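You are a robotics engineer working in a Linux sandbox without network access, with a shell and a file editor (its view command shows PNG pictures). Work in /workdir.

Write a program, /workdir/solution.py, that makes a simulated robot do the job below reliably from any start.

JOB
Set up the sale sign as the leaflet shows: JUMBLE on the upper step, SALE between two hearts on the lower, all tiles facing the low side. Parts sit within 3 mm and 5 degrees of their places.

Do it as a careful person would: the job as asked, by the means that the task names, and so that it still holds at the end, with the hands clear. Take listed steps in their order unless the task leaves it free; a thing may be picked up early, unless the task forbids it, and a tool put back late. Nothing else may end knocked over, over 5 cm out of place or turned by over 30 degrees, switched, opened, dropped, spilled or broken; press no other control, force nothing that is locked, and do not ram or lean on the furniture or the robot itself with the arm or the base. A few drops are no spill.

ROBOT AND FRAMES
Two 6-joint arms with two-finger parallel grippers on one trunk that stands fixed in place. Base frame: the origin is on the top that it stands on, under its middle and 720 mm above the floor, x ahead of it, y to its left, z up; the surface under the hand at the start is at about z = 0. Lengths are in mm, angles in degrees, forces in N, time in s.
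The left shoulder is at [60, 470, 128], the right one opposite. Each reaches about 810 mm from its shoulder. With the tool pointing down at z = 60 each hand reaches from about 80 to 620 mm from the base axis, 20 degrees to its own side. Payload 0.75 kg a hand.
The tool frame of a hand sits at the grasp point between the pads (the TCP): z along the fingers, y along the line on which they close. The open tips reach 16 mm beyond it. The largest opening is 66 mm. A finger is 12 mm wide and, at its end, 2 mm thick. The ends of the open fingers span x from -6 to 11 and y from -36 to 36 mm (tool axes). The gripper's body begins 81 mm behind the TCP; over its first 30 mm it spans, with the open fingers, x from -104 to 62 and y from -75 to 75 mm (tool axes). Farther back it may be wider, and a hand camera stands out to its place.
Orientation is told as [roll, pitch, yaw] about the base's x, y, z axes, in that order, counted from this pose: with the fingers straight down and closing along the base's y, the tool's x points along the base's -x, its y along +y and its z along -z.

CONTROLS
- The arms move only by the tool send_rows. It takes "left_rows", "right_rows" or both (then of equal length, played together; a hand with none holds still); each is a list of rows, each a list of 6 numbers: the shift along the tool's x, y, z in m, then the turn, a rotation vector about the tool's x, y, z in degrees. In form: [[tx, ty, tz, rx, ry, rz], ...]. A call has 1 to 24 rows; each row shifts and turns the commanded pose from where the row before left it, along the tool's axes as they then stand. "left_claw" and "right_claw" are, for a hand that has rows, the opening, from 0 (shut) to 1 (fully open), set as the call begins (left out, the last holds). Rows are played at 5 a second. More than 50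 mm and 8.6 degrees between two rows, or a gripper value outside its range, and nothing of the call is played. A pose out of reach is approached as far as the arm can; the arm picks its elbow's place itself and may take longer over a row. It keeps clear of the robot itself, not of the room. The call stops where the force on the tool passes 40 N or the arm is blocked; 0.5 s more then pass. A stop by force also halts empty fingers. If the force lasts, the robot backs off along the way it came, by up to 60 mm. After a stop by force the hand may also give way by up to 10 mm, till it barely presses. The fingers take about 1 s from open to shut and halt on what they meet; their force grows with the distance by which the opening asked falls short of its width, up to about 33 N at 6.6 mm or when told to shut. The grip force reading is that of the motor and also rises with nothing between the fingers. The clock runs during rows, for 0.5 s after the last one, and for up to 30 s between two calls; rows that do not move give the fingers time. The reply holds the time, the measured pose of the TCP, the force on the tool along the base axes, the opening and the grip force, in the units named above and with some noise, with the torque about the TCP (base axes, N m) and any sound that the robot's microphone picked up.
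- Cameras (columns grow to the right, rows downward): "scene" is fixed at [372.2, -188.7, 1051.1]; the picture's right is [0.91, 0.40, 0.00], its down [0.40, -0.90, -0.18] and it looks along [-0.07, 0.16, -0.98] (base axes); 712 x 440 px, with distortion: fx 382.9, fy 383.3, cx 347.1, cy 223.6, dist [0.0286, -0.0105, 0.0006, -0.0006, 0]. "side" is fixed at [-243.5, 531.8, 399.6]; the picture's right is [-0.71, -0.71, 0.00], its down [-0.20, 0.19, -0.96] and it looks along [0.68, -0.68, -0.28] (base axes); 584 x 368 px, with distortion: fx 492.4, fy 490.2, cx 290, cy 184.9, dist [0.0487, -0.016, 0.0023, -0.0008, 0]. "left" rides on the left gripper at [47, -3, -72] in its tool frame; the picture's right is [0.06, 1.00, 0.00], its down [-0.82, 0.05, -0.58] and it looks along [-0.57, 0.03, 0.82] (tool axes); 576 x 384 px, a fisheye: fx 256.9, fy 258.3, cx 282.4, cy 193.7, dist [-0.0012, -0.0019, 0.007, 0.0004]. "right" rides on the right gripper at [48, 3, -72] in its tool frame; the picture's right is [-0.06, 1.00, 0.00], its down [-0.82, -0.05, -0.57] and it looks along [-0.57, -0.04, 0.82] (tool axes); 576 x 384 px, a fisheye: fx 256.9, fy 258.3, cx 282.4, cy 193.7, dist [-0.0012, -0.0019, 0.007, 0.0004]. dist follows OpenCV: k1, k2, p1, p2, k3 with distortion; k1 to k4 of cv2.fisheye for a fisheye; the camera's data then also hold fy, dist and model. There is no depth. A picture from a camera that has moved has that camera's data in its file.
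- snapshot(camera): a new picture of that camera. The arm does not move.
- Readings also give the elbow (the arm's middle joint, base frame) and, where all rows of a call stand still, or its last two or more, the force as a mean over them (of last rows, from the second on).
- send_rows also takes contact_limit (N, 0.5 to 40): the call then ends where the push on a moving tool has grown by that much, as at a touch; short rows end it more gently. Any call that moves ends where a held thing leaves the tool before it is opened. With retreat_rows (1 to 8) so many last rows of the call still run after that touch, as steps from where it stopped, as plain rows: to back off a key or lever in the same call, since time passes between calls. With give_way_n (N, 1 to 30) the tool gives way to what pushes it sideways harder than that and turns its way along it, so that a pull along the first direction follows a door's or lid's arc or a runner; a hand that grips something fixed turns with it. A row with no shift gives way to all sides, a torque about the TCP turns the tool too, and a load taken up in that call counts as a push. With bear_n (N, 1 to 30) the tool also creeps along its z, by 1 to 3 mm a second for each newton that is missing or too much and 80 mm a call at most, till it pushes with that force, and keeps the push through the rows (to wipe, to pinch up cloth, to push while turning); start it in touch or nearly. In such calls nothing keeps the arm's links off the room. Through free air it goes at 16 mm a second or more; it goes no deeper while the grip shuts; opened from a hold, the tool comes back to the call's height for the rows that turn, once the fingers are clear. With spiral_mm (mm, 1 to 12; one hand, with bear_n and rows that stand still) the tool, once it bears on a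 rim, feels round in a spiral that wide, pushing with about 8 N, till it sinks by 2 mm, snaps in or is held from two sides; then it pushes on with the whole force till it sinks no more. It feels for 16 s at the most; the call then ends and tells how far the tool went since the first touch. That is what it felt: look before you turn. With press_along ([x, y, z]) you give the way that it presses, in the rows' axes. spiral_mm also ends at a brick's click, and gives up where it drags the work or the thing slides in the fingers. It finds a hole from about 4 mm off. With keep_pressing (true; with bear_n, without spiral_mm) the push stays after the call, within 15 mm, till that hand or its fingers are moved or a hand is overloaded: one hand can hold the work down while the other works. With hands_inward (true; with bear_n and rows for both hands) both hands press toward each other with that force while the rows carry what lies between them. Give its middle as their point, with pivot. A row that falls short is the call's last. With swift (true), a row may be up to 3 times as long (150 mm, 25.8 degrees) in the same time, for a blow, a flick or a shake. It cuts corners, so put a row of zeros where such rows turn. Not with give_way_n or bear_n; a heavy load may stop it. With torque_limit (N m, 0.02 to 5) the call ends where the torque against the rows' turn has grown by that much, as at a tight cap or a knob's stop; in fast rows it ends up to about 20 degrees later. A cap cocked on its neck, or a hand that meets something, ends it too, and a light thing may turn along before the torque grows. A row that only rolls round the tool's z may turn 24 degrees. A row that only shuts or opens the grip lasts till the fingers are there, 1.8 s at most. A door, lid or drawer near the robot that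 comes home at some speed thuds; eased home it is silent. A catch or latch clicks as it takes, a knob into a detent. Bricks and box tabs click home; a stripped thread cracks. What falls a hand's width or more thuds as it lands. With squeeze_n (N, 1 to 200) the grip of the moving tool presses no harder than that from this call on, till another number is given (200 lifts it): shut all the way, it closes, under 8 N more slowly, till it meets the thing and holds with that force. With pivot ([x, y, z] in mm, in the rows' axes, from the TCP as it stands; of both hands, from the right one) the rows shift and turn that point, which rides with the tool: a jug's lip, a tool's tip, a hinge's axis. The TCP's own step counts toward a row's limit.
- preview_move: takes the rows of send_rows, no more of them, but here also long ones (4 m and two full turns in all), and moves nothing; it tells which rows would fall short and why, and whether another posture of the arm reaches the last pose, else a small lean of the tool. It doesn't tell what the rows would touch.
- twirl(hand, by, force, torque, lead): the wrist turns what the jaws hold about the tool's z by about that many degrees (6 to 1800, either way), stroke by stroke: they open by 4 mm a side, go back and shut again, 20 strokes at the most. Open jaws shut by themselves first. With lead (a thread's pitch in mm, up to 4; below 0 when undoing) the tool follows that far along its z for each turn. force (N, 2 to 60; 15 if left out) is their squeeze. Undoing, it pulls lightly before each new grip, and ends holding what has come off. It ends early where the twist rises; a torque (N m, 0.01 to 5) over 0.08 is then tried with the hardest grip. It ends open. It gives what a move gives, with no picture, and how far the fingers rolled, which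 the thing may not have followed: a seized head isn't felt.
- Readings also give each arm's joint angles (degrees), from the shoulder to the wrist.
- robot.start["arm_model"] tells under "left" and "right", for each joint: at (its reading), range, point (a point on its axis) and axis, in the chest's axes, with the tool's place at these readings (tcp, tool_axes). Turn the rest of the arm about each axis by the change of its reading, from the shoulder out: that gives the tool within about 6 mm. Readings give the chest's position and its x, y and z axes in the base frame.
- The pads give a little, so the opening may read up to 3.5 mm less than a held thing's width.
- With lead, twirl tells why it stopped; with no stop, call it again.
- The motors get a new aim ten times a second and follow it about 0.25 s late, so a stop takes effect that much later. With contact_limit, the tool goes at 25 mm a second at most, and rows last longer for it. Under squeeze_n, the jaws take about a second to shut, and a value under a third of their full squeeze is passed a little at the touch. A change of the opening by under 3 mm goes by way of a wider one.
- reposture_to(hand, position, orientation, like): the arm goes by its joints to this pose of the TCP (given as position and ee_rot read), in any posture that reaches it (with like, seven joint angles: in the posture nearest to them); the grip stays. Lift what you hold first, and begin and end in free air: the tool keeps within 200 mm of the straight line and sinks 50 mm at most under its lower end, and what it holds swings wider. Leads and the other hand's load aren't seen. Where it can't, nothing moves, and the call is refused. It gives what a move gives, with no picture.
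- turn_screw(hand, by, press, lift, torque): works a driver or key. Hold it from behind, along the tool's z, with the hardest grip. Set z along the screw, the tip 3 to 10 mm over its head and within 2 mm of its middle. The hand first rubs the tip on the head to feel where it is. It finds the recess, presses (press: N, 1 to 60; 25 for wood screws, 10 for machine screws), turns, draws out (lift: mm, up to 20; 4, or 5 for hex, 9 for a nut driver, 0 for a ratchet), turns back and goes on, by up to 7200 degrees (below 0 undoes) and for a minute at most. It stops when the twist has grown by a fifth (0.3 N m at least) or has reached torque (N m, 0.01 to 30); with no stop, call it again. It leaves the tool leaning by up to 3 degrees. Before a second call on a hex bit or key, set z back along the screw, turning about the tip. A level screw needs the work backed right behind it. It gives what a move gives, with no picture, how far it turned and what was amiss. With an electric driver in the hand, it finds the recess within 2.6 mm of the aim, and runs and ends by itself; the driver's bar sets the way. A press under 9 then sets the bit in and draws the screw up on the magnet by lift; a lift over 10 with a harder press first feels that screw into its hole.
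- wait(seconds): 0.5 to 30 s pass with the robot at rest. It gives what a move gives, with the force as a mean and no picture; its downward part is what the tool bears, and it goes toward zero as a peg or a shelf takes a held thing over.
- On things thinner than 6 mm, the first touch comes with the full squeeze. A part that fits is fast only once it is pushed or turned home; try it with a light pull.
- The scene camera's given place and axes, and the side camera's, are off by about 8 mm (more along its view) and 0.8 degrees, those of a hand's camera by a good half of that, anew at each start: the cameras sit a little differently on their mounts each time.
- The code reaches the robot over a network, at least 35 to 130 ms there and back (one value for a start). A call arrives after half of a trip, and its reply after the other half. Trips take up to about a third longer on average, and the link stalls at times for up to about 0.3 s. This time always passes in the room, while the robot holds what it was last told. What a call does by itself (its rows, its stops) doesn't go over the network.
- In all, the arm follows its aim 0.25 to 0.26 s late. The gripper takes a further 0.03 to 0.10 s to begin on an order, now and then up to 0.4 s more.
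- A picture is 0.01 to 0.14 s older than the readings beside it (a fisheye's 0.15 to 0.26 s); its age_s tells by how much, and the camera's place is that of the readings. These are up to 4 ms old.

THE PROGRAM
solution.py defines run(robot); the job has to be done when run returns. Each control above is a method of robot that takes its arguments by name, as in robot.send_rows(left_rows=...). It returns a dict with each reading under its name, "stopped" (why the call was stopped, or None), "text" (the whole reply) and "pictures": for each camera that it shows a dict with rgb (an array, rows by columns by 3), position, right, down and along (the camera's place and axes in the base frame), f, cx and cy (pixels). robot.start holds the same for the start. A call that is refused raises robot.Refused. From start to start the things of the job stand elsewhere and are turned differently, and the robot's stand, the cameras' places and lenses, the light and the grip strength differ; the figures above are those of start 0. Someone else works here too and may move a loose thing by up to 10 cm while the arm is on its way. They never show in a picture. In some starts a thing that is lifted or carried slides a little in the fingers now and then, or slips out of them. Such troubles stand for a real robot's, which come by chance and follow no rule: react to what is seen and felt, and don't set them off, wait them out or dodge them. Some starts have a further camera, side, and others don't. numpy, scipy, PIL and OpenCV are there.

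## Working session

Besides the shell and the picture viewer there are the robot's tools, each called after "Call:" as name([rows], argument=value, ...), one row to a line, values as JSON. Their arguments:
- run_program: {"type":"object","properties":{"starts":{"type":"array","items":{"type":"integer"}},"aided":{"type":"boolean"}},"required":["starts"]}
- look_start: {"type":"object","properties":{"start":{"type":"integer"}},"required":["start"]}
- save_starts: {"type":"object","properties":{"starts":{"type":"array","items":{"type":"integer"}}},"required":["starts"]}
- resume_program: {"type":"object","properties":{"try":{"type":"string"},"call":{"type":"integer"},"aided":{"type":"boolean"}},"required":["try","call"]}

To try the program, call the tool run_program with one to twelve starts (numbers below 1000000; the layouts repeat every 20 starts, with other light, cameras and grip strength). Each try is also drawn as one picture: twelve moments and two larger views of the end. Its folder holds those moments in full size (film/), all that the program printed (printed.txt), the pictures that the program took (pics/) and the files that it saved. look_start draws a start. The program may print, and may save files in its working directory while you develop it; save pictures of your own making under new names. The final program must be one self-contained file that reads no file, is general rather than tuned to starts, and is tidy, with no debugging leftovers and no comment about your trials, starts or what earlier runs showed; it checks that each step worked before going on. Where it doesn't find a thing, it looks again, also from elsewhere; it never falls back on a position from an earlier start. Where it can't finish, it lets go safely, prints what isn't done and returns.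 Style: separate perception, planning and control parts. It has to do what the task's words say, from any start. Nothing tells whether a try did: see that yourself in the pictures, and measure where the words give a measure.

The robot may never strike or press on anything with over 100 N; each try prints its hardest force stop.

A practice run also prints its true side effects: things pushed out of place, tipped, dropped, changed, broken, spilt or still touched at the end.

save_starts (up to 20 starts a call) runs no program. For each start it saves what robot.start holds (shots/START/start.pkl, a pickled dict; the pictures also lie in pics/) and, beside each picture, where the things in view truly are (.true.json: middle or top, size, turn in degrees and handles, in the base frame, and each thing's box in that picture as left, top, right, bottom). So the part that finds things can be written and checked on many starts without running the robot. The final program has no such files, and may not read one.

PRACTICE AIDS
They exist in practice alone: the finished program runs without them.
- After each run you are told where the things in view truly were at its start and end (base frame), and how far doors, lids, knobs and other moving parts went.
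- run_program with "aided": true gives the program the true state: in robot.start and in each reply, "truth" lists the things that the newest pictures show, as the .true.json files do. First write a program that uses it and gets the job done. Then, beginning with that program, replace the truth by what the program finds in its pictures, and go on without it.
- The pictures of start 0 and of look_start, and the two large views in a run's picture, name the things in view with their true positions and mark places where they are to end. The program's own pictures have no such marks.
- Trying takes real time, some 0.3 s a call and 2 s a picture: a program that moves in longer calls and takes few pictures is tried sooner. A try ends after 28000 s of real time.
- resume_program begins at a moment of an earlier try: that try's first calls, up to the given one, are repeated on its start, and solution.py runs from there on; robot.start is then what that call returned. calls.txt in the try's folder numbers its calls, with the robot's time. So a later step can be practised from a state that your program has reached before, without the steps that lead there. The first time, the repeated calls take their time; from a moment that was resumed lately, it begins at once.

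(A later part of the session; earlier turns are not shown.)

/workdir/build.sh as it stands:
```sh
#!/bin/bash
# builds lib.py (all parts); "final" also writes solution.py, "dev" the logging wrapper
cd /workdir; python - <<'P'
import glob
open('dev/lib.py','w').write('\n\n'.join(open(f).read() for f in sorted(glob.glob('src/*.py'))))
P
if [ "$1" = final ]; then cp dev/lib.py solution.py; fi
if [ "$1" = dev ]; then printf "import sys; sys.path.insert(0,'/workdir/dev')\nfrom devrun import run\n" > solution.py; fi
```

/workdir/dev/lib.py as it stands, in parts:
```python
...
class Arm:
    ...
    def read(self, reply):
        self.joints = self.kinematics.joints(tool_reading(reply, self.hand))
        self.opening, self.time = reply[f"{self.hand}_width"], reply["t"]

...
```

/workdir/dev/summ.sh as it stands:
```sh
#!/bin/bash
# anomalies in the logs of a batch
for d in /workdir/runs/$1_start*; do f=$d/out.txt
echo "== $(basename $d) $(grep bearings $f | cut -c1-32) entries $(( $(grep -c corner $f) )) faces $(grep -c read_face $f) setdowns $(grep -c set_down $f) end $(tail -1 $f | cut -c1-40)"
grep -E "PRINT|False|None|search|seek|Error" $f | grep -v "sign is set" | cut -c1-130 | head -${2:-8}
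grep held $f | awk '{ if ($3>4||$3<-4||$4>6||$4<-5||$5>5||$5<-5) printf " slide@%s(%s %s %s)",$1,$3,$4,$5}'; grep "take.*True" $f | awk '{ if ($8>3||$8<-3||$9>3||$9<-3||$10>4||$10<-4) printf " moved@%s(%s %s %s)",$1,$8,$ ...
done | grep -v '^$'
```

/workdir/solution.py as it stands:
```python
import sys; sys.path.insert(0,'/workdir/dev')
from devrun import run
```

Call:
run_program(starts=[100,101,102,103,104,105,108,111,114,117,118,119], aided=true)

```text
start 100: the program ran to its end; ended at 696 s after 464 calls; force stops 0; side effects: none; picture: runs/012_start100/film.png
truly, at the start (base frame, mm): red letter tile middle [475.0, 108.0, 42.0], turned -99.0 degrees; orange letter tile middle [345.0, -415.0, 42.0], turned -88.0 degrees; yellow letter tile middle [308.0, -314.0, 42.0], turned -68.0 degrees; green letter tile middle [430.0, 195.0, 42.0], turned -86.0 degrees; blue letter tile middle [237.0, -319.0, 42.0], turned 16.0 degrees; purple letter tile middle [220.0, 108.0, 42.0], turned -106.0 degrees; heart tile middle [260.0, 195.0, 42.0], turned -108.0 degrees; teal letter tile middle [308.0, 125.0, 42.0], turned 25.0 degrees; pink letter tile middle [430.0, -415.0, 42.0], turned -99.0 degrees; blue letter tile middle [475.0, -328.0, 42.0], turned -100.0 degrees; purple letter tile middle [390.0, 108.0, 42.0], turned -72.0 degrees; heart tile middle [357.0, 207.0, 42.0], turned 136.0 degrees; stepped sign stand middle [317.0, -110.0, 51.0], turned -90.0 degrees; cream job board middle [345.0, -110.0, 6.0], turned -90.0 degrees; brown letter tile middle [390.0, -328.0, 42.0], turned -78.0 degrees; grey letter tile middle [260.0, -415.0, 42.0], turned -91.0 degrees
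truly, at the end (base frame, mm): red letter tile middle [345.0, 10.0, 106.0], turned -90.0 degrees; orange letter tile middle [345.0, -38.0, 106.0], turned -90.0 degrees; yellow letter tile middle [345.0, -86.0, 106.0], turned -90.0 degrees; green letter tile middle [345.0, -134.0, 106.0], turned -90.0 degrees; blue letter tile middle [345.0, -182.0, 106.0], turned -90.0 degrees; purple letter tile middle [289.0, -182.0, 56.0], turned -90.0 degrees; heart tile middle [289.0, 10.0, 56.0], turned -90.0 degrees; teal letter tile middle [289.0, -38.0, 56.0], turned -90.0 degrees; pink letter tile middle [289.0, -86.0, 56.0], turned -90.0 degrees; blue letter tile middle [289.0, -134.0, 56.0], turned -90.0 degrees; purple letter tile middle [345.0, -230.0, 106.0], turned -90.0 degrees; heart tile middle [289.0, -230.0, 56.0], turned -90.0 degrees; grey letter tile middle [260.0, -415.0, 42.0], turned -91.0 degrees; brown letter tile middle [390.0, -328.0, 42.0], turned -78.0 degrees; stepped sign stand middle [317.0, -110.0, 51.0], turned -90.0 degrees; cream job board middle [345.0, -110.0, 6.0], turned -90.0 degrees
The sign is set up.

start 101: the program ran to its end; ended at 683 s after 470 calls; force stops 0; side effects: none; picture: runs/012_start101/film.png
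truly, at the start (base frame, mm): red letter tile middle [488.0, 119.0, 42.0], turned 79.0 degrees; orange letter tile middle [345.0, -415.0, 42.0], turned -88.0 degrees; yellow letter tile middle [313.0, -345.0, 42.0], turned -178.0 degrees; green letter tile middle [430.0, 195.0, 42.0], turned -86.0 degrees; blue letter tile middle [220.0, -328.0, 42.0], turned -85.0 degrees; purple letter tile middle [220.0, 108.0, 42.0], turned -106.0 degrees; heart tile middle [260.0, 195.0, 42.0], turned -108.0 degrees; teal letter tile middle [305.0, 108.0, 42.0], turned -78.0 degrees; pink letter tile middle [430.0, -415.0, 42.0], turned -99.0 degrees; blue letter tile middle [475.0, -328.0, 42.0], turned -100.0 degrees; purple letter tile middle [371.0, 106.0, 42.0], turned -172.0 degrees; heart tile middle [345.0, 195.0, 42.0], turned -91.0 degrees; stepped sign stand middle [317.0, -110.0, 51.0], turned -90.0 degrees; cream job board middle [345.0, -110.0, 6.0], turned -90.0 degrees; brown letter tile middle [390.0, -328.0, 42.0], turned -78.0 degrees; sale sign leaflet middle [648.0, -93.0, 133.0], turned -92.0 degrees
truly, at the end (base frame, mm): red letter tile middle [345.0, 10.0, 106.0], turned -90.0 degrees; orange letter tile middle [345.0, -38.0, 106.0], turned -90.0 degrees; yellow letter tile middle [345.0, -86.0, 106.0], turned -90.0 degrees; green letter tile middle [345.0, -134.0, 106.0], turned -90.0 degrees; blue letter tile middle [345.0, -182.0, 106.0], turned -90.0 degrees; purple letter tile middle [289.0, -182.0, 56.0], turned -90.0 degrees; heart tile middle [289.0, -230.0, 56.0], turned -90.0 degrees; teal letter tile middle [289.0, -38.0, 56.0], turned -90.0 degrees; pink letter tile middle [289.0, -86.0, 56.0], turned -90.0 degrees; blue letter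 tile middle [289.0, -134.0, 56.0], turned -90.0 degrees; purple letter tile middle [345.0, -230.0, 106.0], turned -90.0 degrees; heart tile middle [289.0, 10.0, 56.0], turned -90.0 degrees; grey letter tile middle [260.0, -415.0, 42.0], turned -91.0 degrees; brown letter tile middle [390.0, -328.0, 42.0], turned -78.0 degrees; stepped sign stand middle [317.0, -110.0, 51.0], turned -90.0 degrees; cream job board middle [345.0, -110.0, 6.0], turned -90.0 degrees
The sign is set up.

start 102: the program ran to its end; ended at 676 s after 456 calls; force stops 0; side effects: none; picture: runs/012_start102/film.png
truly, at the start (base frame, mm): red letter tile middle [525.0, 58.0, 42.0], turned -99.0 degrees; orange letter tile middle [395.0, -465.0, 42.0], turned -88.0 degrees; yellow letter tile middle [347.0, -364.0, 42.0], turned 110.0 degrees; green letter tile middle [480.0, 145.0, 42.0], turned -86.0 degrees; blue letter tile middle [270.0, -378.0, 42.0], turned -85.0 degrees; purple letter tile middle [270.0, 58.0, 42.0], turned -106.0 degrees; heart tile middle [310.0, 145.0, 42.0], turned -108.0 degrees; teal letter tile middle [355.0, 58.0, 42.0], turned -78.0 degrees; pink letter tile middle [480.0, -465.0, 42.0], turned -99.0 degrees; blue letter tile middle [525.0, -378.0, 42.0], turned -100.0 degrees; purple letter tile middle [440.0, 58.0, 42.0], turned -72.0 degrees; heart tile middle [395.0, 145.0, 42.0], turned -91.0 degrees; stepped sign stand middle [367.0, -160.0, 51.0], turned -90.0 degrees; cream job board middle [395.0, -160.0, 6.0], turned -90.0 degrees; brown letter tile middle [440.0, -378.0, 42.0], turned -78.0 degrees; grey letter tile middle [310.0, -465.0, 42.0], turned -91.0 degrees
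truly, at the end (base frame, mm): red letter tile middle [395.0, -40.0, 106.0], turned -90.0 degrees; orange letter tile middle [395.0, -88.0, 106.0], turned -90.0 degrees; yellow letter tile middle [395.0, -136.0, 106.0], turned -90.0 degrees; green letter tile middle [395.0, -184.0, 106.0], turned -90.0 degrees; blue letter tile middle [395.0, -233.0, 106.0], turned -90.0 degrees; purple letter tile middle [339.0, -232.0, 56.0], turned -89.0 degrees; heart tile middle [339.0, -280.0, 56.0], turned -90.0 degrees; teal letter tile middle [339.0, -88.0, 56.0], turned -90.0 degrees; pink letter tile middle [339.0, -137.0, 56.0], turned -90.0 degrees; blue letter tile middle [339.0, -185.0, 56.0], turned -90.0 degrees; purple letter tile middle [395.0, -280.0, 106.0], turned -90.0 degrees; heart tile middle [339.0, -40.0, 56.0], turned -90.0 degrees; grey letter tile middle [310.0, -465.0, 42.0], turned -91.0 degrees; brown letter tile middle [440.0, -378.0, 42.0], turned -78.0 degrees; stepped sign stand middle [367.0, -160.0, 51.0], turned -90.0 degrees; cream job board middle [395.0, -160.0, 6.0], turned -90.0 degrees
The sign is set up.

start 103: the program ran to its end; ended at 659 s after 455 calls; force stops 0; side effects: none; picture: runs/012_start103/film.png
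truly, at the start (base frame, mm): red letter tile middle [525.0, 108.0, 42.0], turned -99.0 degrees; orange letter tile middle [401.0, -397.0, 42.0], turned 102.0 degrees; yellow letter tile middle [355.0, -328.0, 42.0], turned -95.0 degrees; green letter tile middle [498.0, 199.0, 42.0], turned 15.0 degrees; blue letter tile middle [270.0, -328.0, 42.0], turned -85.0 degrees; purple letter tile middle [270.0, 108.0, 42.0], turned -106.0 degrees; heart tile middle [310.0, 195.0, 42.0], turned -108.0 degrees; teal letter tile middle [355.0, 108.0, 42.0], turned -78.0 degrees; pink letter tile middle [467.0, -416.0, 42.0], turned -36.0 degrees; blue letter tile middle [525.0, -328.0, 42.0], turned -100.0 degrees; purple letter tile middle [440.0, 108.0, 42.0], turned -72.0 degrees; heart tile middle [395.0, 195.0, 42.0], turned -91.0 degrees; stepped sign stand middle [367.0, -110.0, 51.0], turned -90.0 degrees; cream job board middle [395.0, -110.0, 6.0], turned -90.0 degrees; brown letter tile middle [440.0, -328.0, 42.0], turned -78.0 degrees; grey letter tile middle [310.0, -415.0, 42.0], turned -91.0 degrees
truly, at the end (base frame, mm): red letter tile middle [395.0, 10.0, 106.0], turned -90.0 degrees; orange letter tile middle [395.0, -38.0, 106.0], turned -90.0 degrees; yellow letter tile middle [395.0, -86.0, 106.0], turned -90.0 degrees; green letter tile middle [395.0, -134.0, 106.0], turned -90.0 degrees; blue letter tile middle [395.0, -182.0, 106.0], turned -90.0 degrees; purple letter tile middle [339.0, -182.0, 56.0], turned -90.0 degrees; heart tile middle [339.0, -230.0, 56.0], turned -90.0 degrees; teal letter tile middle [339.0, -38.0, 56.0], turned -90.0 degrees; pink letter tile middle [339.0, -87.0, 56.0], turned -90.0 degrees; blue letter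 tile middle [339.0, -134.0, 56.0], turned -90.0 degrees; purple letter tile middle [395.0, -230.0, 106.0], turned -90.0 degrees; heart tile middle [339.0, 10.0, 56.0], turned -90.0 degrees; grey letter tile middle [310.0, -415.0, 42.0], turned -91.0 degrees; brown letter tile middle [440.0, -328.0, 42.0], turned -78.0 degrees; stepped sign stand middle [367.0, -110.0, 51.0], turned -90.0 degrees; cream job board middle [395.0, -110.0, 6.0], turned -90.0 degrees
The sign is set up.

start 104: the program ran to its end; ended at 683 s after 470 calls; force stops 0; side effects: none; picture: runs/012_start104/film.png
truly, at the start (base frame, mm): red letter tile middle [525.0, 108.0, 42.0], turned -99.0 degrees; orange letter tile middle [413.0, -419.0, 42.0], turned 87.0 degrees; yellow letter tile middle [368.0, -313.0, 42.0], turned -3.0 degrees; green letter tile middle [480.0, 195.0, 42.0], turned -86.0 degrees; blue letter tile middle [275.0, -313.0, 42.0], turned 152.0 degrees; purple letter tile middle [270.0, 108.0, 42.0], turned -106.0 degrees; heart tile middle [310.0, 195.0, 42.0], turned -108.0 degrees; teal letter tile middle [355.0, 108.0, 42.0], turned -78.0 degrees; pink letter tile middle [480.0, -415.0, 42.0], turned -99.0 degrees; blue letter tile middle [513.0, -316.0, 42.0], turned -36.0 degrees; purple letter tile middle [440.0, 108.0, 42.0], turned -72.0 degrees; heart tile middle [385.0, 214.0, 42.0], turned 74.0 degrees; stepped sign stand middle [367.0, -110.0, 51.0], turned -90.0 degrees; cream job board middle [395.0, -110.0, 6.0], turned -90.0 degrees; brown letter tile middle [440.0, -328.0, 42.0], turned -78.0 degrees; grey letter tile middle [310.0, -415.0, 42.0], turned -91.0 degrees
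truly, at the end (base frame, mm): red letter tile middle [394.0, 9.0, 106.0], turned -90.0 degrees; orange letter tile middle [395.0, -39.0, 106.0], turned -90.0 degrees; yellow letter tile middle [395.0, -87.0, 106.0], turned -90.0 degrees; green letter tile middle [395.0, -135.0, 106.0], turned -90.0 degrees; blue letter tile middle [395.0, -183.0, 106.0], turned -90.0 degrees; purple letter tile middle [339.0, -183.0, 56.0], turned -90.0 degrees; heart tile middle [339.0, -231.0, 56.0], turned -89.0 degrees; teal letter tile middle [338.0, -39.0, 56.0], turned -89.0 degrees; pink letter tile middle [339.0, -87.0, 56.0], turned -90.0 degrees; blue letter tile middle [339.0, -134.0, 56.0], turned -90.0 degrees; purple letter tile middle [395.0, -230.0, 106.0], turned -90.0 degrees; heart tile middle [339.0, 9.0, 56.0], turned -90.0 degrees; grey letter tile middle [310.0, -415.0, 42.0], turned -91.0 degrees; brown letter tile middle [440.0, -328.0, 42.0], turned -78.0 degrees; stepped sign stand middle [367.0, -111.0, 51.0], turned -90.0 degrees; cream job board middle [395.0, -110.0, 6.0], turned -90.0 degrees
The sign is set up.

start 105: the program ran to its end; ended at 709 s after 456 calls; force stops 0; side effects: none; picture: runs/012_start105/film.png
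truly, at the start (base frame, mm): red letter tile middle [525.0, 108.0, 42.0], turned -99.0 degrees; orange letter tile middle [395.0, -415.0, 42.0], turned -88.0 degrees; yellow letter tile middle [370.0, -345.0, 42.0], turned 44.0 degrees; green letter tile middle [480.0, 195.0, 42.0], turned -86.0 degrees; blue letter tile middle [270.0, -328.0, 42.0], turned -85.0 degrees; purple letter tile middle [270.0, 108.0, 42.0], turned -106.0 degrees; heart tile middle [310.0, 195.0, 42.0], turned -108.0 degrees; teal letter tile middle [368.0, 123.0, 42.0], turned -116.0 degrees; pink letter tile middle [480.0, -415.0, 42.0], turned -99.0 degrees; blue letter tile middle [525.0, -328.0, 42.0], turned -100.0 degrees; purple letter tile middle [440.0, 108.0, 42.0], turned -72.0 degrees; heart tile middle [395.0, 195.0, 42.0], turned -91.0 degrees; stepped sign stand middle [367.0, -110.0, 51.0], turned -90.0 degrees; cream job board middle [395.0, -110.0, 6.0], turned -90.0 degrees; brown letter tile middle [440.0, -328.0, 42.0], turned -78.0 degrees; grey letter tile middle [310.0, -415.0, 42.0], turned -91.0 degrees
truly, at the end (base frame, mm): red letter tile middle [395.0, 10.0, 106.0], turned -90.0 degrees; orange letter tile middle [395.0, -38.0, 106.0], turned -90.0 degrees; yellow letter tile middle [395.0, -86.0, 106.0], turned -90.0 degrees; green letter tile middle [395.0, -134.0, 106.0], turned -90.0 degrees; blue letter tile middle [395.0, -182.0, 106.0], turned -90.0 degrees; purple letter tile middle [339.0, -182.0, 56.0], turned -91.0 degrees; heart tile middle [339.0, -230.0, 56.0], turned -90.0 degrees; teal letter tile middle [339.0, -38.0, 56.0], turned -90.0 degrees; pink letter tile middle [339.0, -86.0, 56.0], turned -90.0 degrees; blue letter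 tile middle [339.0, -134.0, 56.0], turned -90.0 degrees; purple letter tile middle [395.0, -230.0, 106.0], turned -90.0 degrees; heart tile middle [339.0, 10.0, 56.0], turned -90.0 degrees; grey letter tile middle [310.0, -415.0, 42.0], turned -91.0 degrees; brown letter tile middle [440.0, -328.0, 42.0], turned -78.0 degrees; stepped sign stand middle [367.0, -110.0, 51.0], turned -90.0 degrees; cream job board middle [395.0, -110.0, 6.0], turned -90.0 degrees
The sign is set up.

start 108: the program ran to its end; ended at 665 s after 463 calls; force stops 0; side effects: none; picture: runs/012_start108/film.png
truly, at the start (base frame, mm): red letter tile middle [525.0, 108.0, 42.0], turned -99.0 degrees; orange letter tile middle [395.0, -415.0, 42.0], turned -88.0 degrees; yellow letter tile middle [355.0, -328.0, 42.0], turned -95.0 degrees; green letter tile middle [480.0, 195.0, 42.0], turned -86.0 degrees; blue letter tile middle [270.0, -328.0, 42.0], turned -85.0 degrees; purple letter tile middle [270.0, 108.0, 42.0], turned -106.0 degrees; heart tile middle [310.0, 195.0, 42.0], turned -108.0 degrees; teal letter tile middle [373.0, 124.0, 42.0], turned 17.0 degrees; pink letter tile middle [480.0, -415.0, 42.0], turned -99.0 degrees; blue letter tile middle [545.0, -312.0, 42.0], turned 66.0 degrees; purple letter tile middle [440.0, 108.0, 42.0], turned -72.0 degrees; heart tile middle [395.0, 195.0, 42.0], turned -91.0 degrees; stepped sign stand middle [367.0, -110.0, 51.0], turned -90.0 degrees; cream job board middle [395.0, -110.0, 6.0], turned -90.0 degrees; brown letter tile middle [440.0, -328.0, 42.0], turned -78.0 degrees; grey letter tile middle [310.0, -415.0, 42.0], turned -91.0 degrees
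truly, at the end (base frame, mm): red letter tile middle [395.0, 10.0, 106.0], turned -90.0 degrees; orange letter tile middle [395.0, -38.0, 106.0], turned -90.0 degrees; yellow letter tile middle [395.0, -86.0, 106.0], turned -90.0 degrees; green letter tile middle [395.0, -135.0, 106.0], turned -90.0 degrees; blue letter tile middle [395.0, -183.0, 106.0], turned -90.0 degrees; purple letter tile middle [339.0, -183.0, 56.0], turned -90.0 degrees; heart tile middle [339.0, -230.0, 56.0], turned -90.0 degrees; teal letter tile middle [339.0, -38.0, 56.0], turned -90.0 degrees; pink letter tile middle [338.0, -87.0, 56.0], turned -90.0 degrees; blue letter tile middle [339.0, -135.0, 56.0], turned -90.0 degrees; purple letter tile middle [395.0, -230.0, 106.0], turned -90.0 degrees; heart tile middle [339.0, 9.0, 56.0], turned -90.0 degrees; grey letter tile middle [310.0, -415.0, 42.0], turned -91.0 degrees; brown letter tile middle [440.0, -328.0, 42.0], turned -78.0 degrees; stepped sign stand middle [367.0, -111.0, 51.0], turned -90.0 degrees; cream job board middle [395.0, -110.0, 6.0], turned -90.0 degrees
The sign is set up.

start 111: the program ran to its end; ended at 658 s after 450 calls; force stops 0; side effects: none; picture: runs/012_start111/film.png
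truly, at the start (base frame, mm): red letter tile middle [544.0, 77.0, 42.0], turned -150.0 degrees; orange letter tile middle [395.0, -465.0, 42.0], turned -88.0 degrees; yellow letter tile middle [355.0, -378.0, 42.0], turned -95.0 degrees; green letter tile middle [480.0, 145.0, 42.0], turned -86.0 degrees; blue letter tile middle [270.0, -378.0, 42.0], turned -85.0 degrees; purple letter tile middle [270.0, 58.0, 42.0], turned -106.0 degrees; heart tile middle [297.0, 159.0, 42.0], turned 44.0 degrees; teal letter tile middle [355.0, 58.0, 42.0], turned -78.0 degrees; pink letter tile middle [480.0, -465.0, 42.0], turned -99.0 degrees; blue letter tile middle [525.0, -378.0, 42.0], turned -100.0 degrees; purple letter tile middle [440.0, 58.0, 42.0], turned -72.0 degrees; heart tile middle [395.0, 145.0, 42.0], turned -91.0 degrees; stepped sign stand middle [367.0, -160.0, 51.0], turned -90.0 degrees; cream job board middle [395.0, -160.0, 6.0], turned -90.0 degrees; brown letter tile middle [440.0, -378.0, 42.0], turned -78.0 degrees; grey letter tile middle [310.0, -465.0, 42.0], turned -91.0 degrees
truly, at the end (base frame, mm): red letter tile middle [395.0, -40.0, 106.0], turned -90.0 degrees; orange letter tile middle [395.0, -88.0, 106.0], turned -90.0 degrees; yellow letter tile middle [395.0, -136.0, 106.0], turned -90.0 degrees; green letter tile middle [395.0, -184.0, 106.0], turned -90.0 degrees; blue letter tile middle [395.0, -232.0, 106.0], turned -90.0 degrees; purple letter tile middle [339.0, -232.0, 56.0], turned -90.0 degrees; heart tile middle [339.0, -280.0, 56.0], turned -90.0 degrees; teal letter tile middle [339.0, -88.0, 56.0], turned -90.0 degrees; pink letter tile middle [339.0, -136.0, 56.0], turned -90.0 degrees; blue letter tile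 middle [339.0, -184.0, 56.0], turned -90.0 degrees; purple letter tile middle [395.0, -280.0, 106.0], turned -90.0 degrees; heart tile middle [339.0, -40.0, 56.0], turned -90.0 degrees; grey letter tile middle [310.0, -465.0, 42.0], turned -91.0 degrees; brown letter tile middle [440.0, -378.0, 42.0], turned -78.0 degrees; stepped sign stand middle [367.0, -160.0, 51.0], turned -90.0 degrees; cream job board middle [395.0, -160.0, 6.0], turned -90.0 degrees
The sign is set up.

start 114: the program ran to its end; ended at 675 s after 466 calls; force stops 0; side effects: none; picture: runs/012_start114/film.png
truly, at the start (base frame, mm): red letter tile middle [475.0, 108.0, 42.0], turned -99.0 degrees; orange letter tile middle [345.0, -415.0, 42.0], turned -88.0 degrees; yellow letter tile middle [305.0, -328.0, 42.0], turned -95.0 degrees; green letter tile middle [430.0, 179.0, 42.0], turned -144.0 degrees; blue letter tile middle [220.0, -328.0, 42.0], turned -85.0 degrees; purple letter tile middle [203.0, 93.0, 42.0], turned 129.0 degrees; heart tile middle [260.0, 195.0, 42.0], turned -108.0 degrees; teal letter tile middle [305.0, 108.0, 42.0], turned -78.0 degrees; pink letter tile middle [430.0, -415.0, 42.0], turned -99.0 degrees; blue letter tile middle [475.0, -328.0, 42.0], turned -100.0 degrees; purple letter tile middle [390.0, 108.0, 42.0], turned -72.0 degrees; heart tile middle [330.0, 175.0, 42.0], turned 53.0 degrees; stepped sign stand middle [317.0, -110.0, 51.0], turned -90.0 degrees; cream job board middle [345.0, -110.0, 6.0], turned -90.0 degrees; brown letter tile middle [390.0, -328.0, 42.0], turned -78.0 degrees; sale sign leaflet middle [640.0, -110.0, 133.0], turned -90.0 degrees
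truly, at the end (base frame, mm): red letter tile middle [345.0, 10.0, 106.0], turned -90.0 degrees; orange letter tile middle [345.0, -38.0, 106.0], turned -90.0 degrees; yellow letter tile middle [345.0, -86.0, 106.0], turned -90.0 degrees; green letter tile middle [345.0, -134.0, 106.0], turned -90.0 degrees; blue letter tile middle [345.0, -182.0, 106.0], turned -90.0 degrees; purple letter tile middle [289.0, -182.0, 56.0], turned -90.0 degrees; heart tile middle [289.0, -230.0, 56.0], turned -90.0 degrees; teal letter tile middle [289.0, -38.0, 56.0], turned -90.0 degrees; pink letter tile middle [289.0, -86.0, 56.0], turned -89.0 degrees; blue letter tile middle [289.0, -134.0, 56.0], turned -90.0 degrees; purple letter tile middle [345.0, -230.0, 106.0], turned -89.0 degrees; heart tile middle [289.0, 10.0, 56.0], turned -90.0 degrees; grey letter tile middle [260.0, -415.0, 42.0], turned -91.0 degrees; brown letter tile middle [390.0, -328.0, 42.0], turned -78.0 degrees; stepped sign stand middle [317.0, -110.0, 51.0], turned -90.0 degrees; cream job board middle [345.0, -110.0, 6.0], turned -90.0 degrees
The sign is set up.

start 117: the program ran to its end; ended at 668 s after 468 calls; force stops 0; side effects: none; picture: runs/012_start117/film.png
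truly, at the start (base frame, mm): red letter tile middle [525.0, 108.0, 42.0], turned -99.0 degrees; orange letter tile middle [395.0, -415.0, 42.0], turned -88.0 degrees; yellow letter tile middle [355.0, -328.0, 42.0], turned -95.0 degrees; green letter tile middle [469.0, 186.0, 42.0], turned 11.0 degrees; blue letter tile middle [256.0, -320.0, 42.0], turned -169.0 degrees; purple letter tile middle [251.0, 127.0, 42.0], turned -125.0 degrees; heart tile middle [310.0, 195.0, 42.0], turned -108.0 degrees; teal letter tile middle [355.0, 108.0, 42.0], turned -78.0 degrees; pink letter tile middle [480.0, -415.0, 42.0], turned -99.0 degrees; blue letter tile middle [525.0, -328.0, 42.0], turned -100.0 degrees; purple letter tile middle [432.0, 125.0, 42.0], turned 52.0 degrees; heart tile middle [395.0, 195.0, 42.0], turned -91.0 degrees; stepped sign stand middle [367.0, -110.0, 51.0], turned -90.0 degrees; cream job board middle [395.0, -110.0, 6.0], turned -90.0 degrees; brown letter tile middle [440.0, -328.0, 42.0], turned -78.0 degrees; grey letter tile middle [310.0, -415.0, 42.0], turned -91.0 degrees
truly, at the end (base frame, mm): red letter tile middle [395.0, 10.0, 106.0], turned -90.0 degrees; orange letter tile middle [395.0, -38.0, 106.0], turned -90.0 degrees; yellow letter tile middle [395.0, -86.0, 106.0], turned -90.0 degrees; green letter tile middle [395.0, -134.0, 106.0], turned -90.0 degrees; blue letter tile middle [395.0, -183.0, 106.0], turned -90.0 degrees; purple letter tile middle [339.0, -182.0, 56.0], turned -90.0 degrees; heart tile middle [339.0, -230.0, 56.0], turned -90.0 degrees; teal letter tile middle [338.0, -39.0, 56.0], turned -90.0 degrees; pink letter tile middle [339.0, -86.0, 56.0], turned -90.0 degrees; blue letter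 tile middle [339.0, -134.0, 56.0], turned -90.0 degrees; purple letter tile middle [395.0, -230.0, 106.0], turned -90.0 degrees; heart tile middle [339.0, 9.0, 56.0], turned -90.0 degrees; grey letter tile middle [310.0, -415.0, 42.0], turned -91.0 degrees; brown letter tile middle [440.0, -328.0, 42.0], turned -78.0 degrees; stepped sign stand middle [367.0, -111.0, 51.0], turned -90.0 degrees; cream job board middle [395.0, -110.0, 6.0], turned -90.0 degrees
The sign is set up.

start 118: the program ran to its end; ended at 680 s after 470 calls; force stops 0; side effects: none; picture: runs/012_start118/film.png
truly, at the start (base frame, mm): red letter tile middle [541.0, 89.0, 42.0], turned 74.0 degrees; orange letter tile middle [395.0, -415.0, 42.0], turned -88.0 degrees; yellow letter tile middle [355.0, -328.0, 42.0], turned -95.0 degrees; green letter tile middle [480.0, 195.0, 42.0], turned -86.0 degrees; blue letter tile middle [270.0, -328.0, 42.0], turned -85.0 degrees; purple letter tile middle [270.0, 108.0, 42.0], turned -106.0 degrees; heart tile middle [310.0, 195.0, 42.0], turned -108.0 degrees; teal letter tile middle [355.0, 108.0, 42.0], turned -78.0 degrees; pink letter tile middle [495.0, -433.0, 42.0], turned -95.0 degrees; blue letter tile middle [525.0, -328.0, 42.0], turned -100.0 degrees; purple letter tile middle [440.0, 108.0, 42.0], turned -72.0 degrees; heart tile middle [413.0, 194.0, 42.0], turned -178.0 degrees; stepped sign stand middle [368.0, -110.0, 51.0], turned -90.0 degrees; cream job board middle [395.0, -110.0, 6.0], turned -90.0 degrees; brown letter tile middle [440.0, -328.0, 42.0], turned -78.0 degrees; grey letter tile middle [310.0, -415.0, 42.0], turned -91.0 degrees
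truly, at the end (base frame, mm): red letter tile middle [395.0, 10.0, 106.0], turned -90.0 degrees; orange letter tile middle [395.0, -38.0, 106.0], turned -90.0 degrees; yellow letter tile middle [395.0, -86.0, 106.0], turned -90.0 degrees; green letter tile middle [395.0, -134.0, 106.0], turned -90.0 degrees; blue letter tile middle [395.0, -182.0, 106.0], turned -90.0 degrees; purple letter tile middle [339.0, -182.0, 56.0], turned -90.0 degrees; heart tile middle [339.0, -230.0, 56.0], turned -90.0 degrees; teal letter tile middle [339.0, -38.0, 56.0], turned -90.0 degrees; pink letter tile middle [339.0, -86.0, 56.0], turned -90.0 degrees; blue letter tile middle [339.0, -134.0, 56.0], turned -90.0 degrees; purple letter tile middle [395.0, -230.0, 106.0], turned -90.0 degrees; heart tile middle [339.0, 10.0, 56.0], turned -90.0 degrees; grey letter tile middle [310.0, -415.0, 42.0], turned -91.0 degrees; brown letter tile middle [440.0, -328.0, 42.0], turned -78.0 degrees; stepped sign stand middle [367.0, -110.0, 51.0], turned -90.0 degrees; cream job board middle [395.0, -110.0, 6.0], turned -90.0 degrees
The sign is set up.

start 119: the program ran to its end; ended at 692 s after 483 calls; force stops 0; side effects: none; picture: runs/012_start119/film.png
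truly, at the start (base frame, mm): red letter tile middle [525.0, 108.0, 42.0], turned -99.0 degrees; orange letter tile middle [386.0, -435.0, 42.0], turned 160.0 degrees; yellow letter tile middle [355.0, -328.0, 42.0], turned -95.0 degrees; green letter tile middle [480.0, 195.0, 42.0], turned -86.0 degrees; blue letter tile middle [270.0, -328.0, 42.0], turned -85.0 degrees; purple letter tile middle [270.0, 108.0, 42.0], turned -106.0 degrees; heart tile middle [310.0, 195.0, 42.0], turned -108.0 degrees; teal letter tile middle [355.0, 108.0, 42.0], turned -78.0 degrees; pink letter tile middle [496.0, -432.0, 42.0], turned 15.0 degrees; blue letter tile middle [525.0, -328.0, 42.0], turned -100.0 degrees; purple letter tile middle [440.0, 108.0, 42.0], turned -72.0 degrees; heart tile middle [395.0, 210.0, 42.0], turned 164.0 degrees; stepped sign stand middle [367.0, -110.0, 51.0], turned -90.0 degrees; cream job board middle [395.0, -110.0, 6.0], turned -90.0 degrees; brown letter tile middle [440.0, -328.0, 42.0], turned -78.0 degrees; grey letter tile middle [310.0, -415.0, 42.0], turned -91.0 degrees
truly, at the end (base frame, mm): red letter tile middle [394.0, 10.0, 106.0], turned -90.0 degrees; orange letter tile middle [394.0, -39.0, 106.0], turned -90.0 degrees; yellow letter tile middle [394.0, -87.0, 106.0], turned -90.0 degrees; green letter tile middle [395.0, -135.0, 106.0], turned -90.0 degrees; blue letter tile middle [395.0, -183.0, 106.0], turned -90.0 degrees; purple letter tile middle [338.0, -183.0, 56.0], turned -90.0 degrees; heart tile middle [338.0, 9.0, 56.0], turned -90.0 degrees; teal letter tile middle [338.0, -39.0, 56.0], turned -90.0 degrees; pink letter tile middle [338.0, -87.0, 56.0], turned -90.0 degrees; blue letter tile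 middle [339.0, -135.0, 56.0], turned -90.0 degrees; purple letter tile middle [395.0, -231.0, 106.0], turned -90.0 degrees; heart tile middle [339.0, -231.0, 56.0], turned -90.0 degrees; grey letter tile middle [310.0, -415.0, 42.0], turned -91.0 degrees; brown letter tile middle [440.0, -328.0, 42.0], turned -78.0 degrees; stepped sign stand middle [367.0, -111.0, 51.0], turned -90.0 degrees; cream job board middle [395.0, -110.0, 6.0], turned -90.0 degrees
The sign is set up.
```

```bash
cd /workdir && cp -r src dev/src_012 && dev/summ.sh 012 && for b in 010 012; do cat runs/${b}_start*/out.txt | grep corner | awk '{n++; k=(n-1)%3; a[k]+=$5; b[k]+=$5*$5; x[k]+=$3; xx[k]+=$3*$3; y[k]+=$4; yy[k]+=$4*$4; c[k]++} END{for(k=0;k<3;k++) printf "%d n=%d x %.1f±%.1f y %.1f±%.1f z %.1f±%.1f\n",k,c[k],x[k]/c[k],sqrt(xx[k]/c[k]-(x[k]/c[k])^2),y[k]/c[k],sqrt(yy[k]/c[k]-(y[k]/c[k])^2),a[k]/c[k],sqrt(b[k]/c[k]-(a[k]/c[k])^2)}'; done
```

```text
== 012_start100    44 bearings 14 tiles [5, 4] p entries 36 faces 3 setdowns 6 end   691 PRINT The sign is set up.
 moved@61(3.2 1.5 -2.6)
== 012_start101    43 bearings 14 tiles [5, 4] p entries 36 faces 2 setdowns 6 end   678 PRINT The sign is set up.
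== 012_start102    43 bearings 14 tiles [5, 4] b entries 36 faces 1 setdowns 6 end   672 PRINT The sign is set up.
== 012_start103    42 bearings 15 tiles [5, 4] p entries 36 faces 1 setdowns 6 end   655 PRINT The sign is set up.
== 012_start104    41 bearings 15 tiles [5, 4] y entries 36 faces 1 setdowns 6 end   679 PRINT The sign is set up.
== 012_start105    44 bearings 15 tiles [5, 4] b entries 36 faces 2 setdowns 6 end   705 PRINT The sign is set up.
== 012_start108    41 bearings 15 tiles [5, 4] p entries 36 faces 3 setdowns 6 end   660 PRINT The sign is set up.
 moved@143(-2.8 1.3 -8.2)
== 012_start111    44 bearings 15 tiles [5, 4] t entries 36 faces 1 setdowns 6 end   654 PRINT The sign is set up.
== 012_start114    43 bearings 14 tiles [5, 4] b entries 39 faces 1 setdowns 6 end   670 PRINT The sign is set up.
 slide@557(5.2 -1.9 -18.9) slide@569(-2.5 0.3 12.1) moved@58(4.1 2.2 -1.6)
== 012_start117    41 bearings 14 tiles [5, 4] y entries 36 faces 1 setdowns 7 end   664 PRINT The sign is set up.
 moved@57(3.9 -0.1 -4.0) moved@370(-0.2 3.3 0.6)
== 012_start118    43 bearings 16 tiles [5, 4] p entries 36 faces 2 setdowns 6 end   676 PRINT The sign is set up.
 moved@162(-2.4 -0.6 -6.4)
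== 012_start119    41 bearings 14 tiles [5, 4] t entries 36 faces 3 setdowns 7 end   688 PRINT The sign is set up.
  148   sits U False 0.81 -0.6 1.8 5.7 0.9 -0.1 1.5 glyph 0.0 0.0 stand 199/228
 moved@58(3.2 0.1 -3.3) moved@358(-2.4 1.0 4.5)
0 n=146 x 3.5±1.5 y 4.3±1.7 z 6.5±1.6
1 n=146 x 0.7±0.5 y 1.0±0.4 z -4.1±0.8
2 n=146 x 0.6±0.4 y 1.1±0.4 z -13.7±1.1
0 n=145 x 4.2±1.1 y 3.3±1.0 z 5.9±1.0
1 n=145 x 0.8±0.4 y 1.0±0.5 z -4.1±0.7
2 n=145 x 0.7±0.4 y 0.9±0.6 z -13.7±0.5
```

View /workdir/runs/012_start119/film.png

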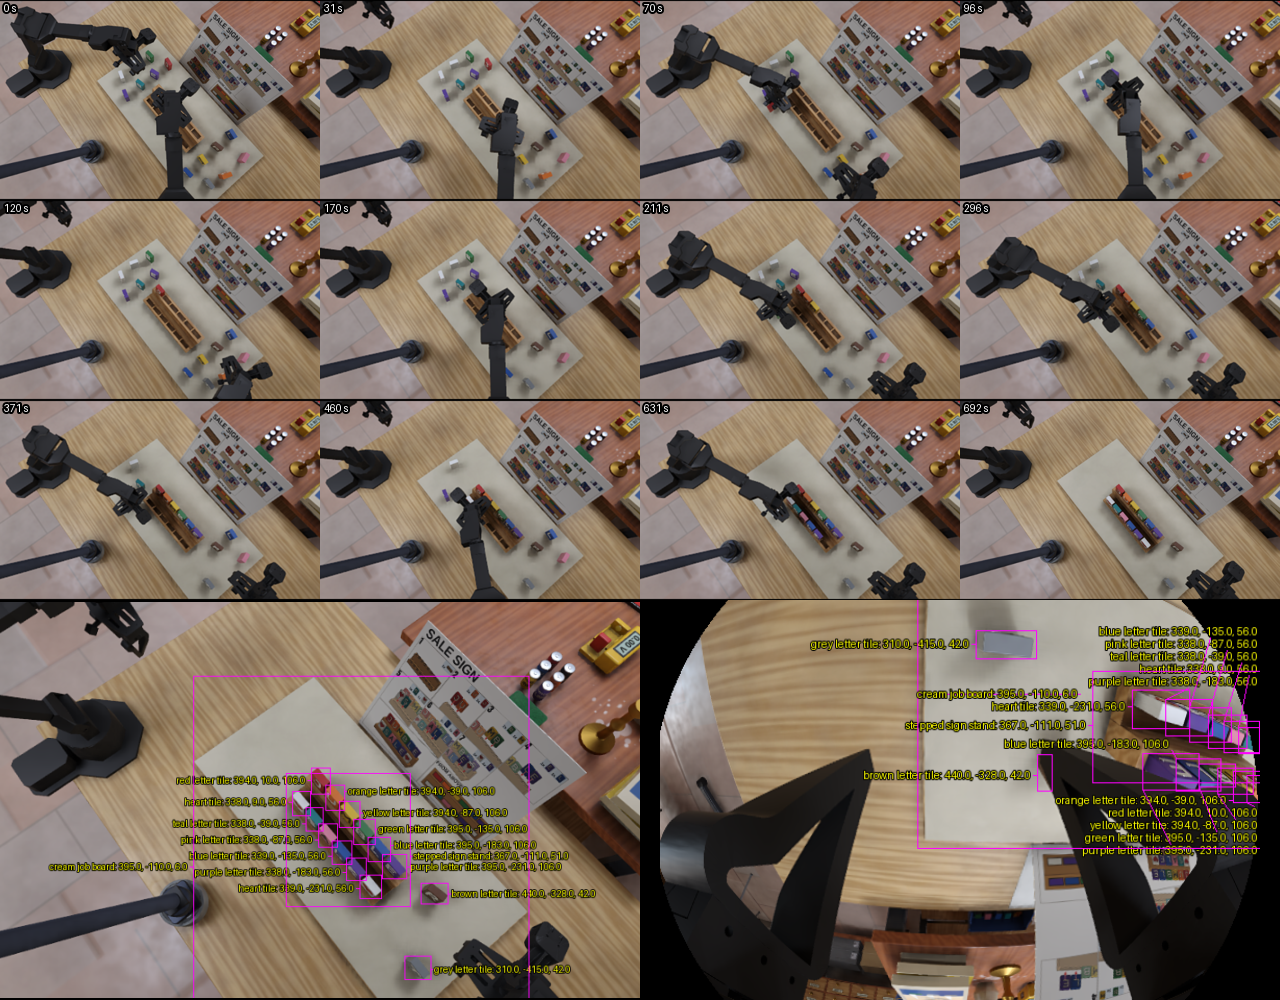

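```bash
cd /workdir && awk '$1>=525 && $1<=590' runs/012_start114/out.txt | cut -c1-150; awk '$1>=135 && $1<=160' runs/012_start119/out.txt | cut -c1-150; ./build.sh final; python -c "import ast;ast.parse(open('solution.py').read())"; wc -l solution.py
```

```text
  525   corner 0.9 0.9 -13.9
  530   sits L True 0.81 -0.2 -0.5 0.3 -0.8 0.6 -0.0 glyph 0.0 0.0 stand 192/285
  546 take right purple True w18/16.8 moved 0.3 0.2 0.3 at 211.7 93.2 42.2 off -0.7 -1.7 -0.2
  554   held 0.1 -0.3 3.2 stand 95/137 0.5 0.1 -0.1 local -0.1 0.2 0.4
  557   held 5.2 -1.9 -18.9 stand 136/213 0.8 0.3 -0.1 local 0.2 0.1 0.5
  559   corner 7.2 4.5 8.3
  561   corner 0.5 -3.3 -7.7
  562   corner 0.5 -3.8 -10.2
  569   held -2.5 0.3 12.1 stand 117/151 0.6 0.8 -0.1 local 0.1 0.0 0.2
  571   corner 3.1 3.0 6.1
  573   corner 1.4 0.5 -5.1
  574   corner 0.6 0.5 -15.3
  578   sits E True 0.90 -0.6 -0.6 0.1 -0.7 0.8 -0.1 glyph 0.0 0.0 stand 239/323
  136   held 0.2 0.1 0.1 stand 142/159 -0.4 -0.2 0.3 local -0.1 -0.0 -0.0
  140   held 0.0 -0.1 -0.0 stand 169/172 -0.3 -0.4 0.3 local -0.1 -0.0 0.1
  141   corner 3.5 3.5 6.4
  143   corner 0.5 1.3 -3.7
  144   corner 0.4 1.0 -13.5
  148   sits U False 0.81 -0.6 1.8 5.7 0.9 -0.1 1.5 glyph 0.0 0.0 stand 199/228
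  154   sits U True 0.95 -0.1 0.0 0.7 -0.1 0.9 -0.1 glyph 2.0 2.0 stand 351/386
2336 solution.py
```

```bash
cd /workdir/dev && cat v.py; python v.py 012_start114:554,557,569,578 2>&1 | tail -5
```

```text
"""v.py run:t run:t ... : shows the pictures nearest those times with the scene's tiles"""
from tools import *
ims=[]
for a in sys.argv[1:]:
    run,ts=a.split(':')
    for t in ts.split(','):
        n,tt,j,arm,d,tr=at(run,float(t)); p=j.look(arm,d); im=canvas(p,1.3,False)
        for x in j.scene.tiles:
            if x is not arm.tile and not x.pocket and distance(x.pose,p.pose)<400: wire(im,p,x.pose,TILE_HALF,1.3)
        f=p.last_fit; uv=p.project(place(f.pose,f.edges.points)); dots(im,uv[f.hits],1.3,(255,255,0)); dots(im,uv[~f.hits],1.3,(0,0,255))
        cv2.putText(im,f'{run} {tt:.0f} {arm.hand} {p.last_fit.matched}/{p.last_fit.tried}',(5,20),0,.6,(0,255,255),2); ims.append(im[:440,40:-40])
sheet(ims,min(3,len(ims)))
```

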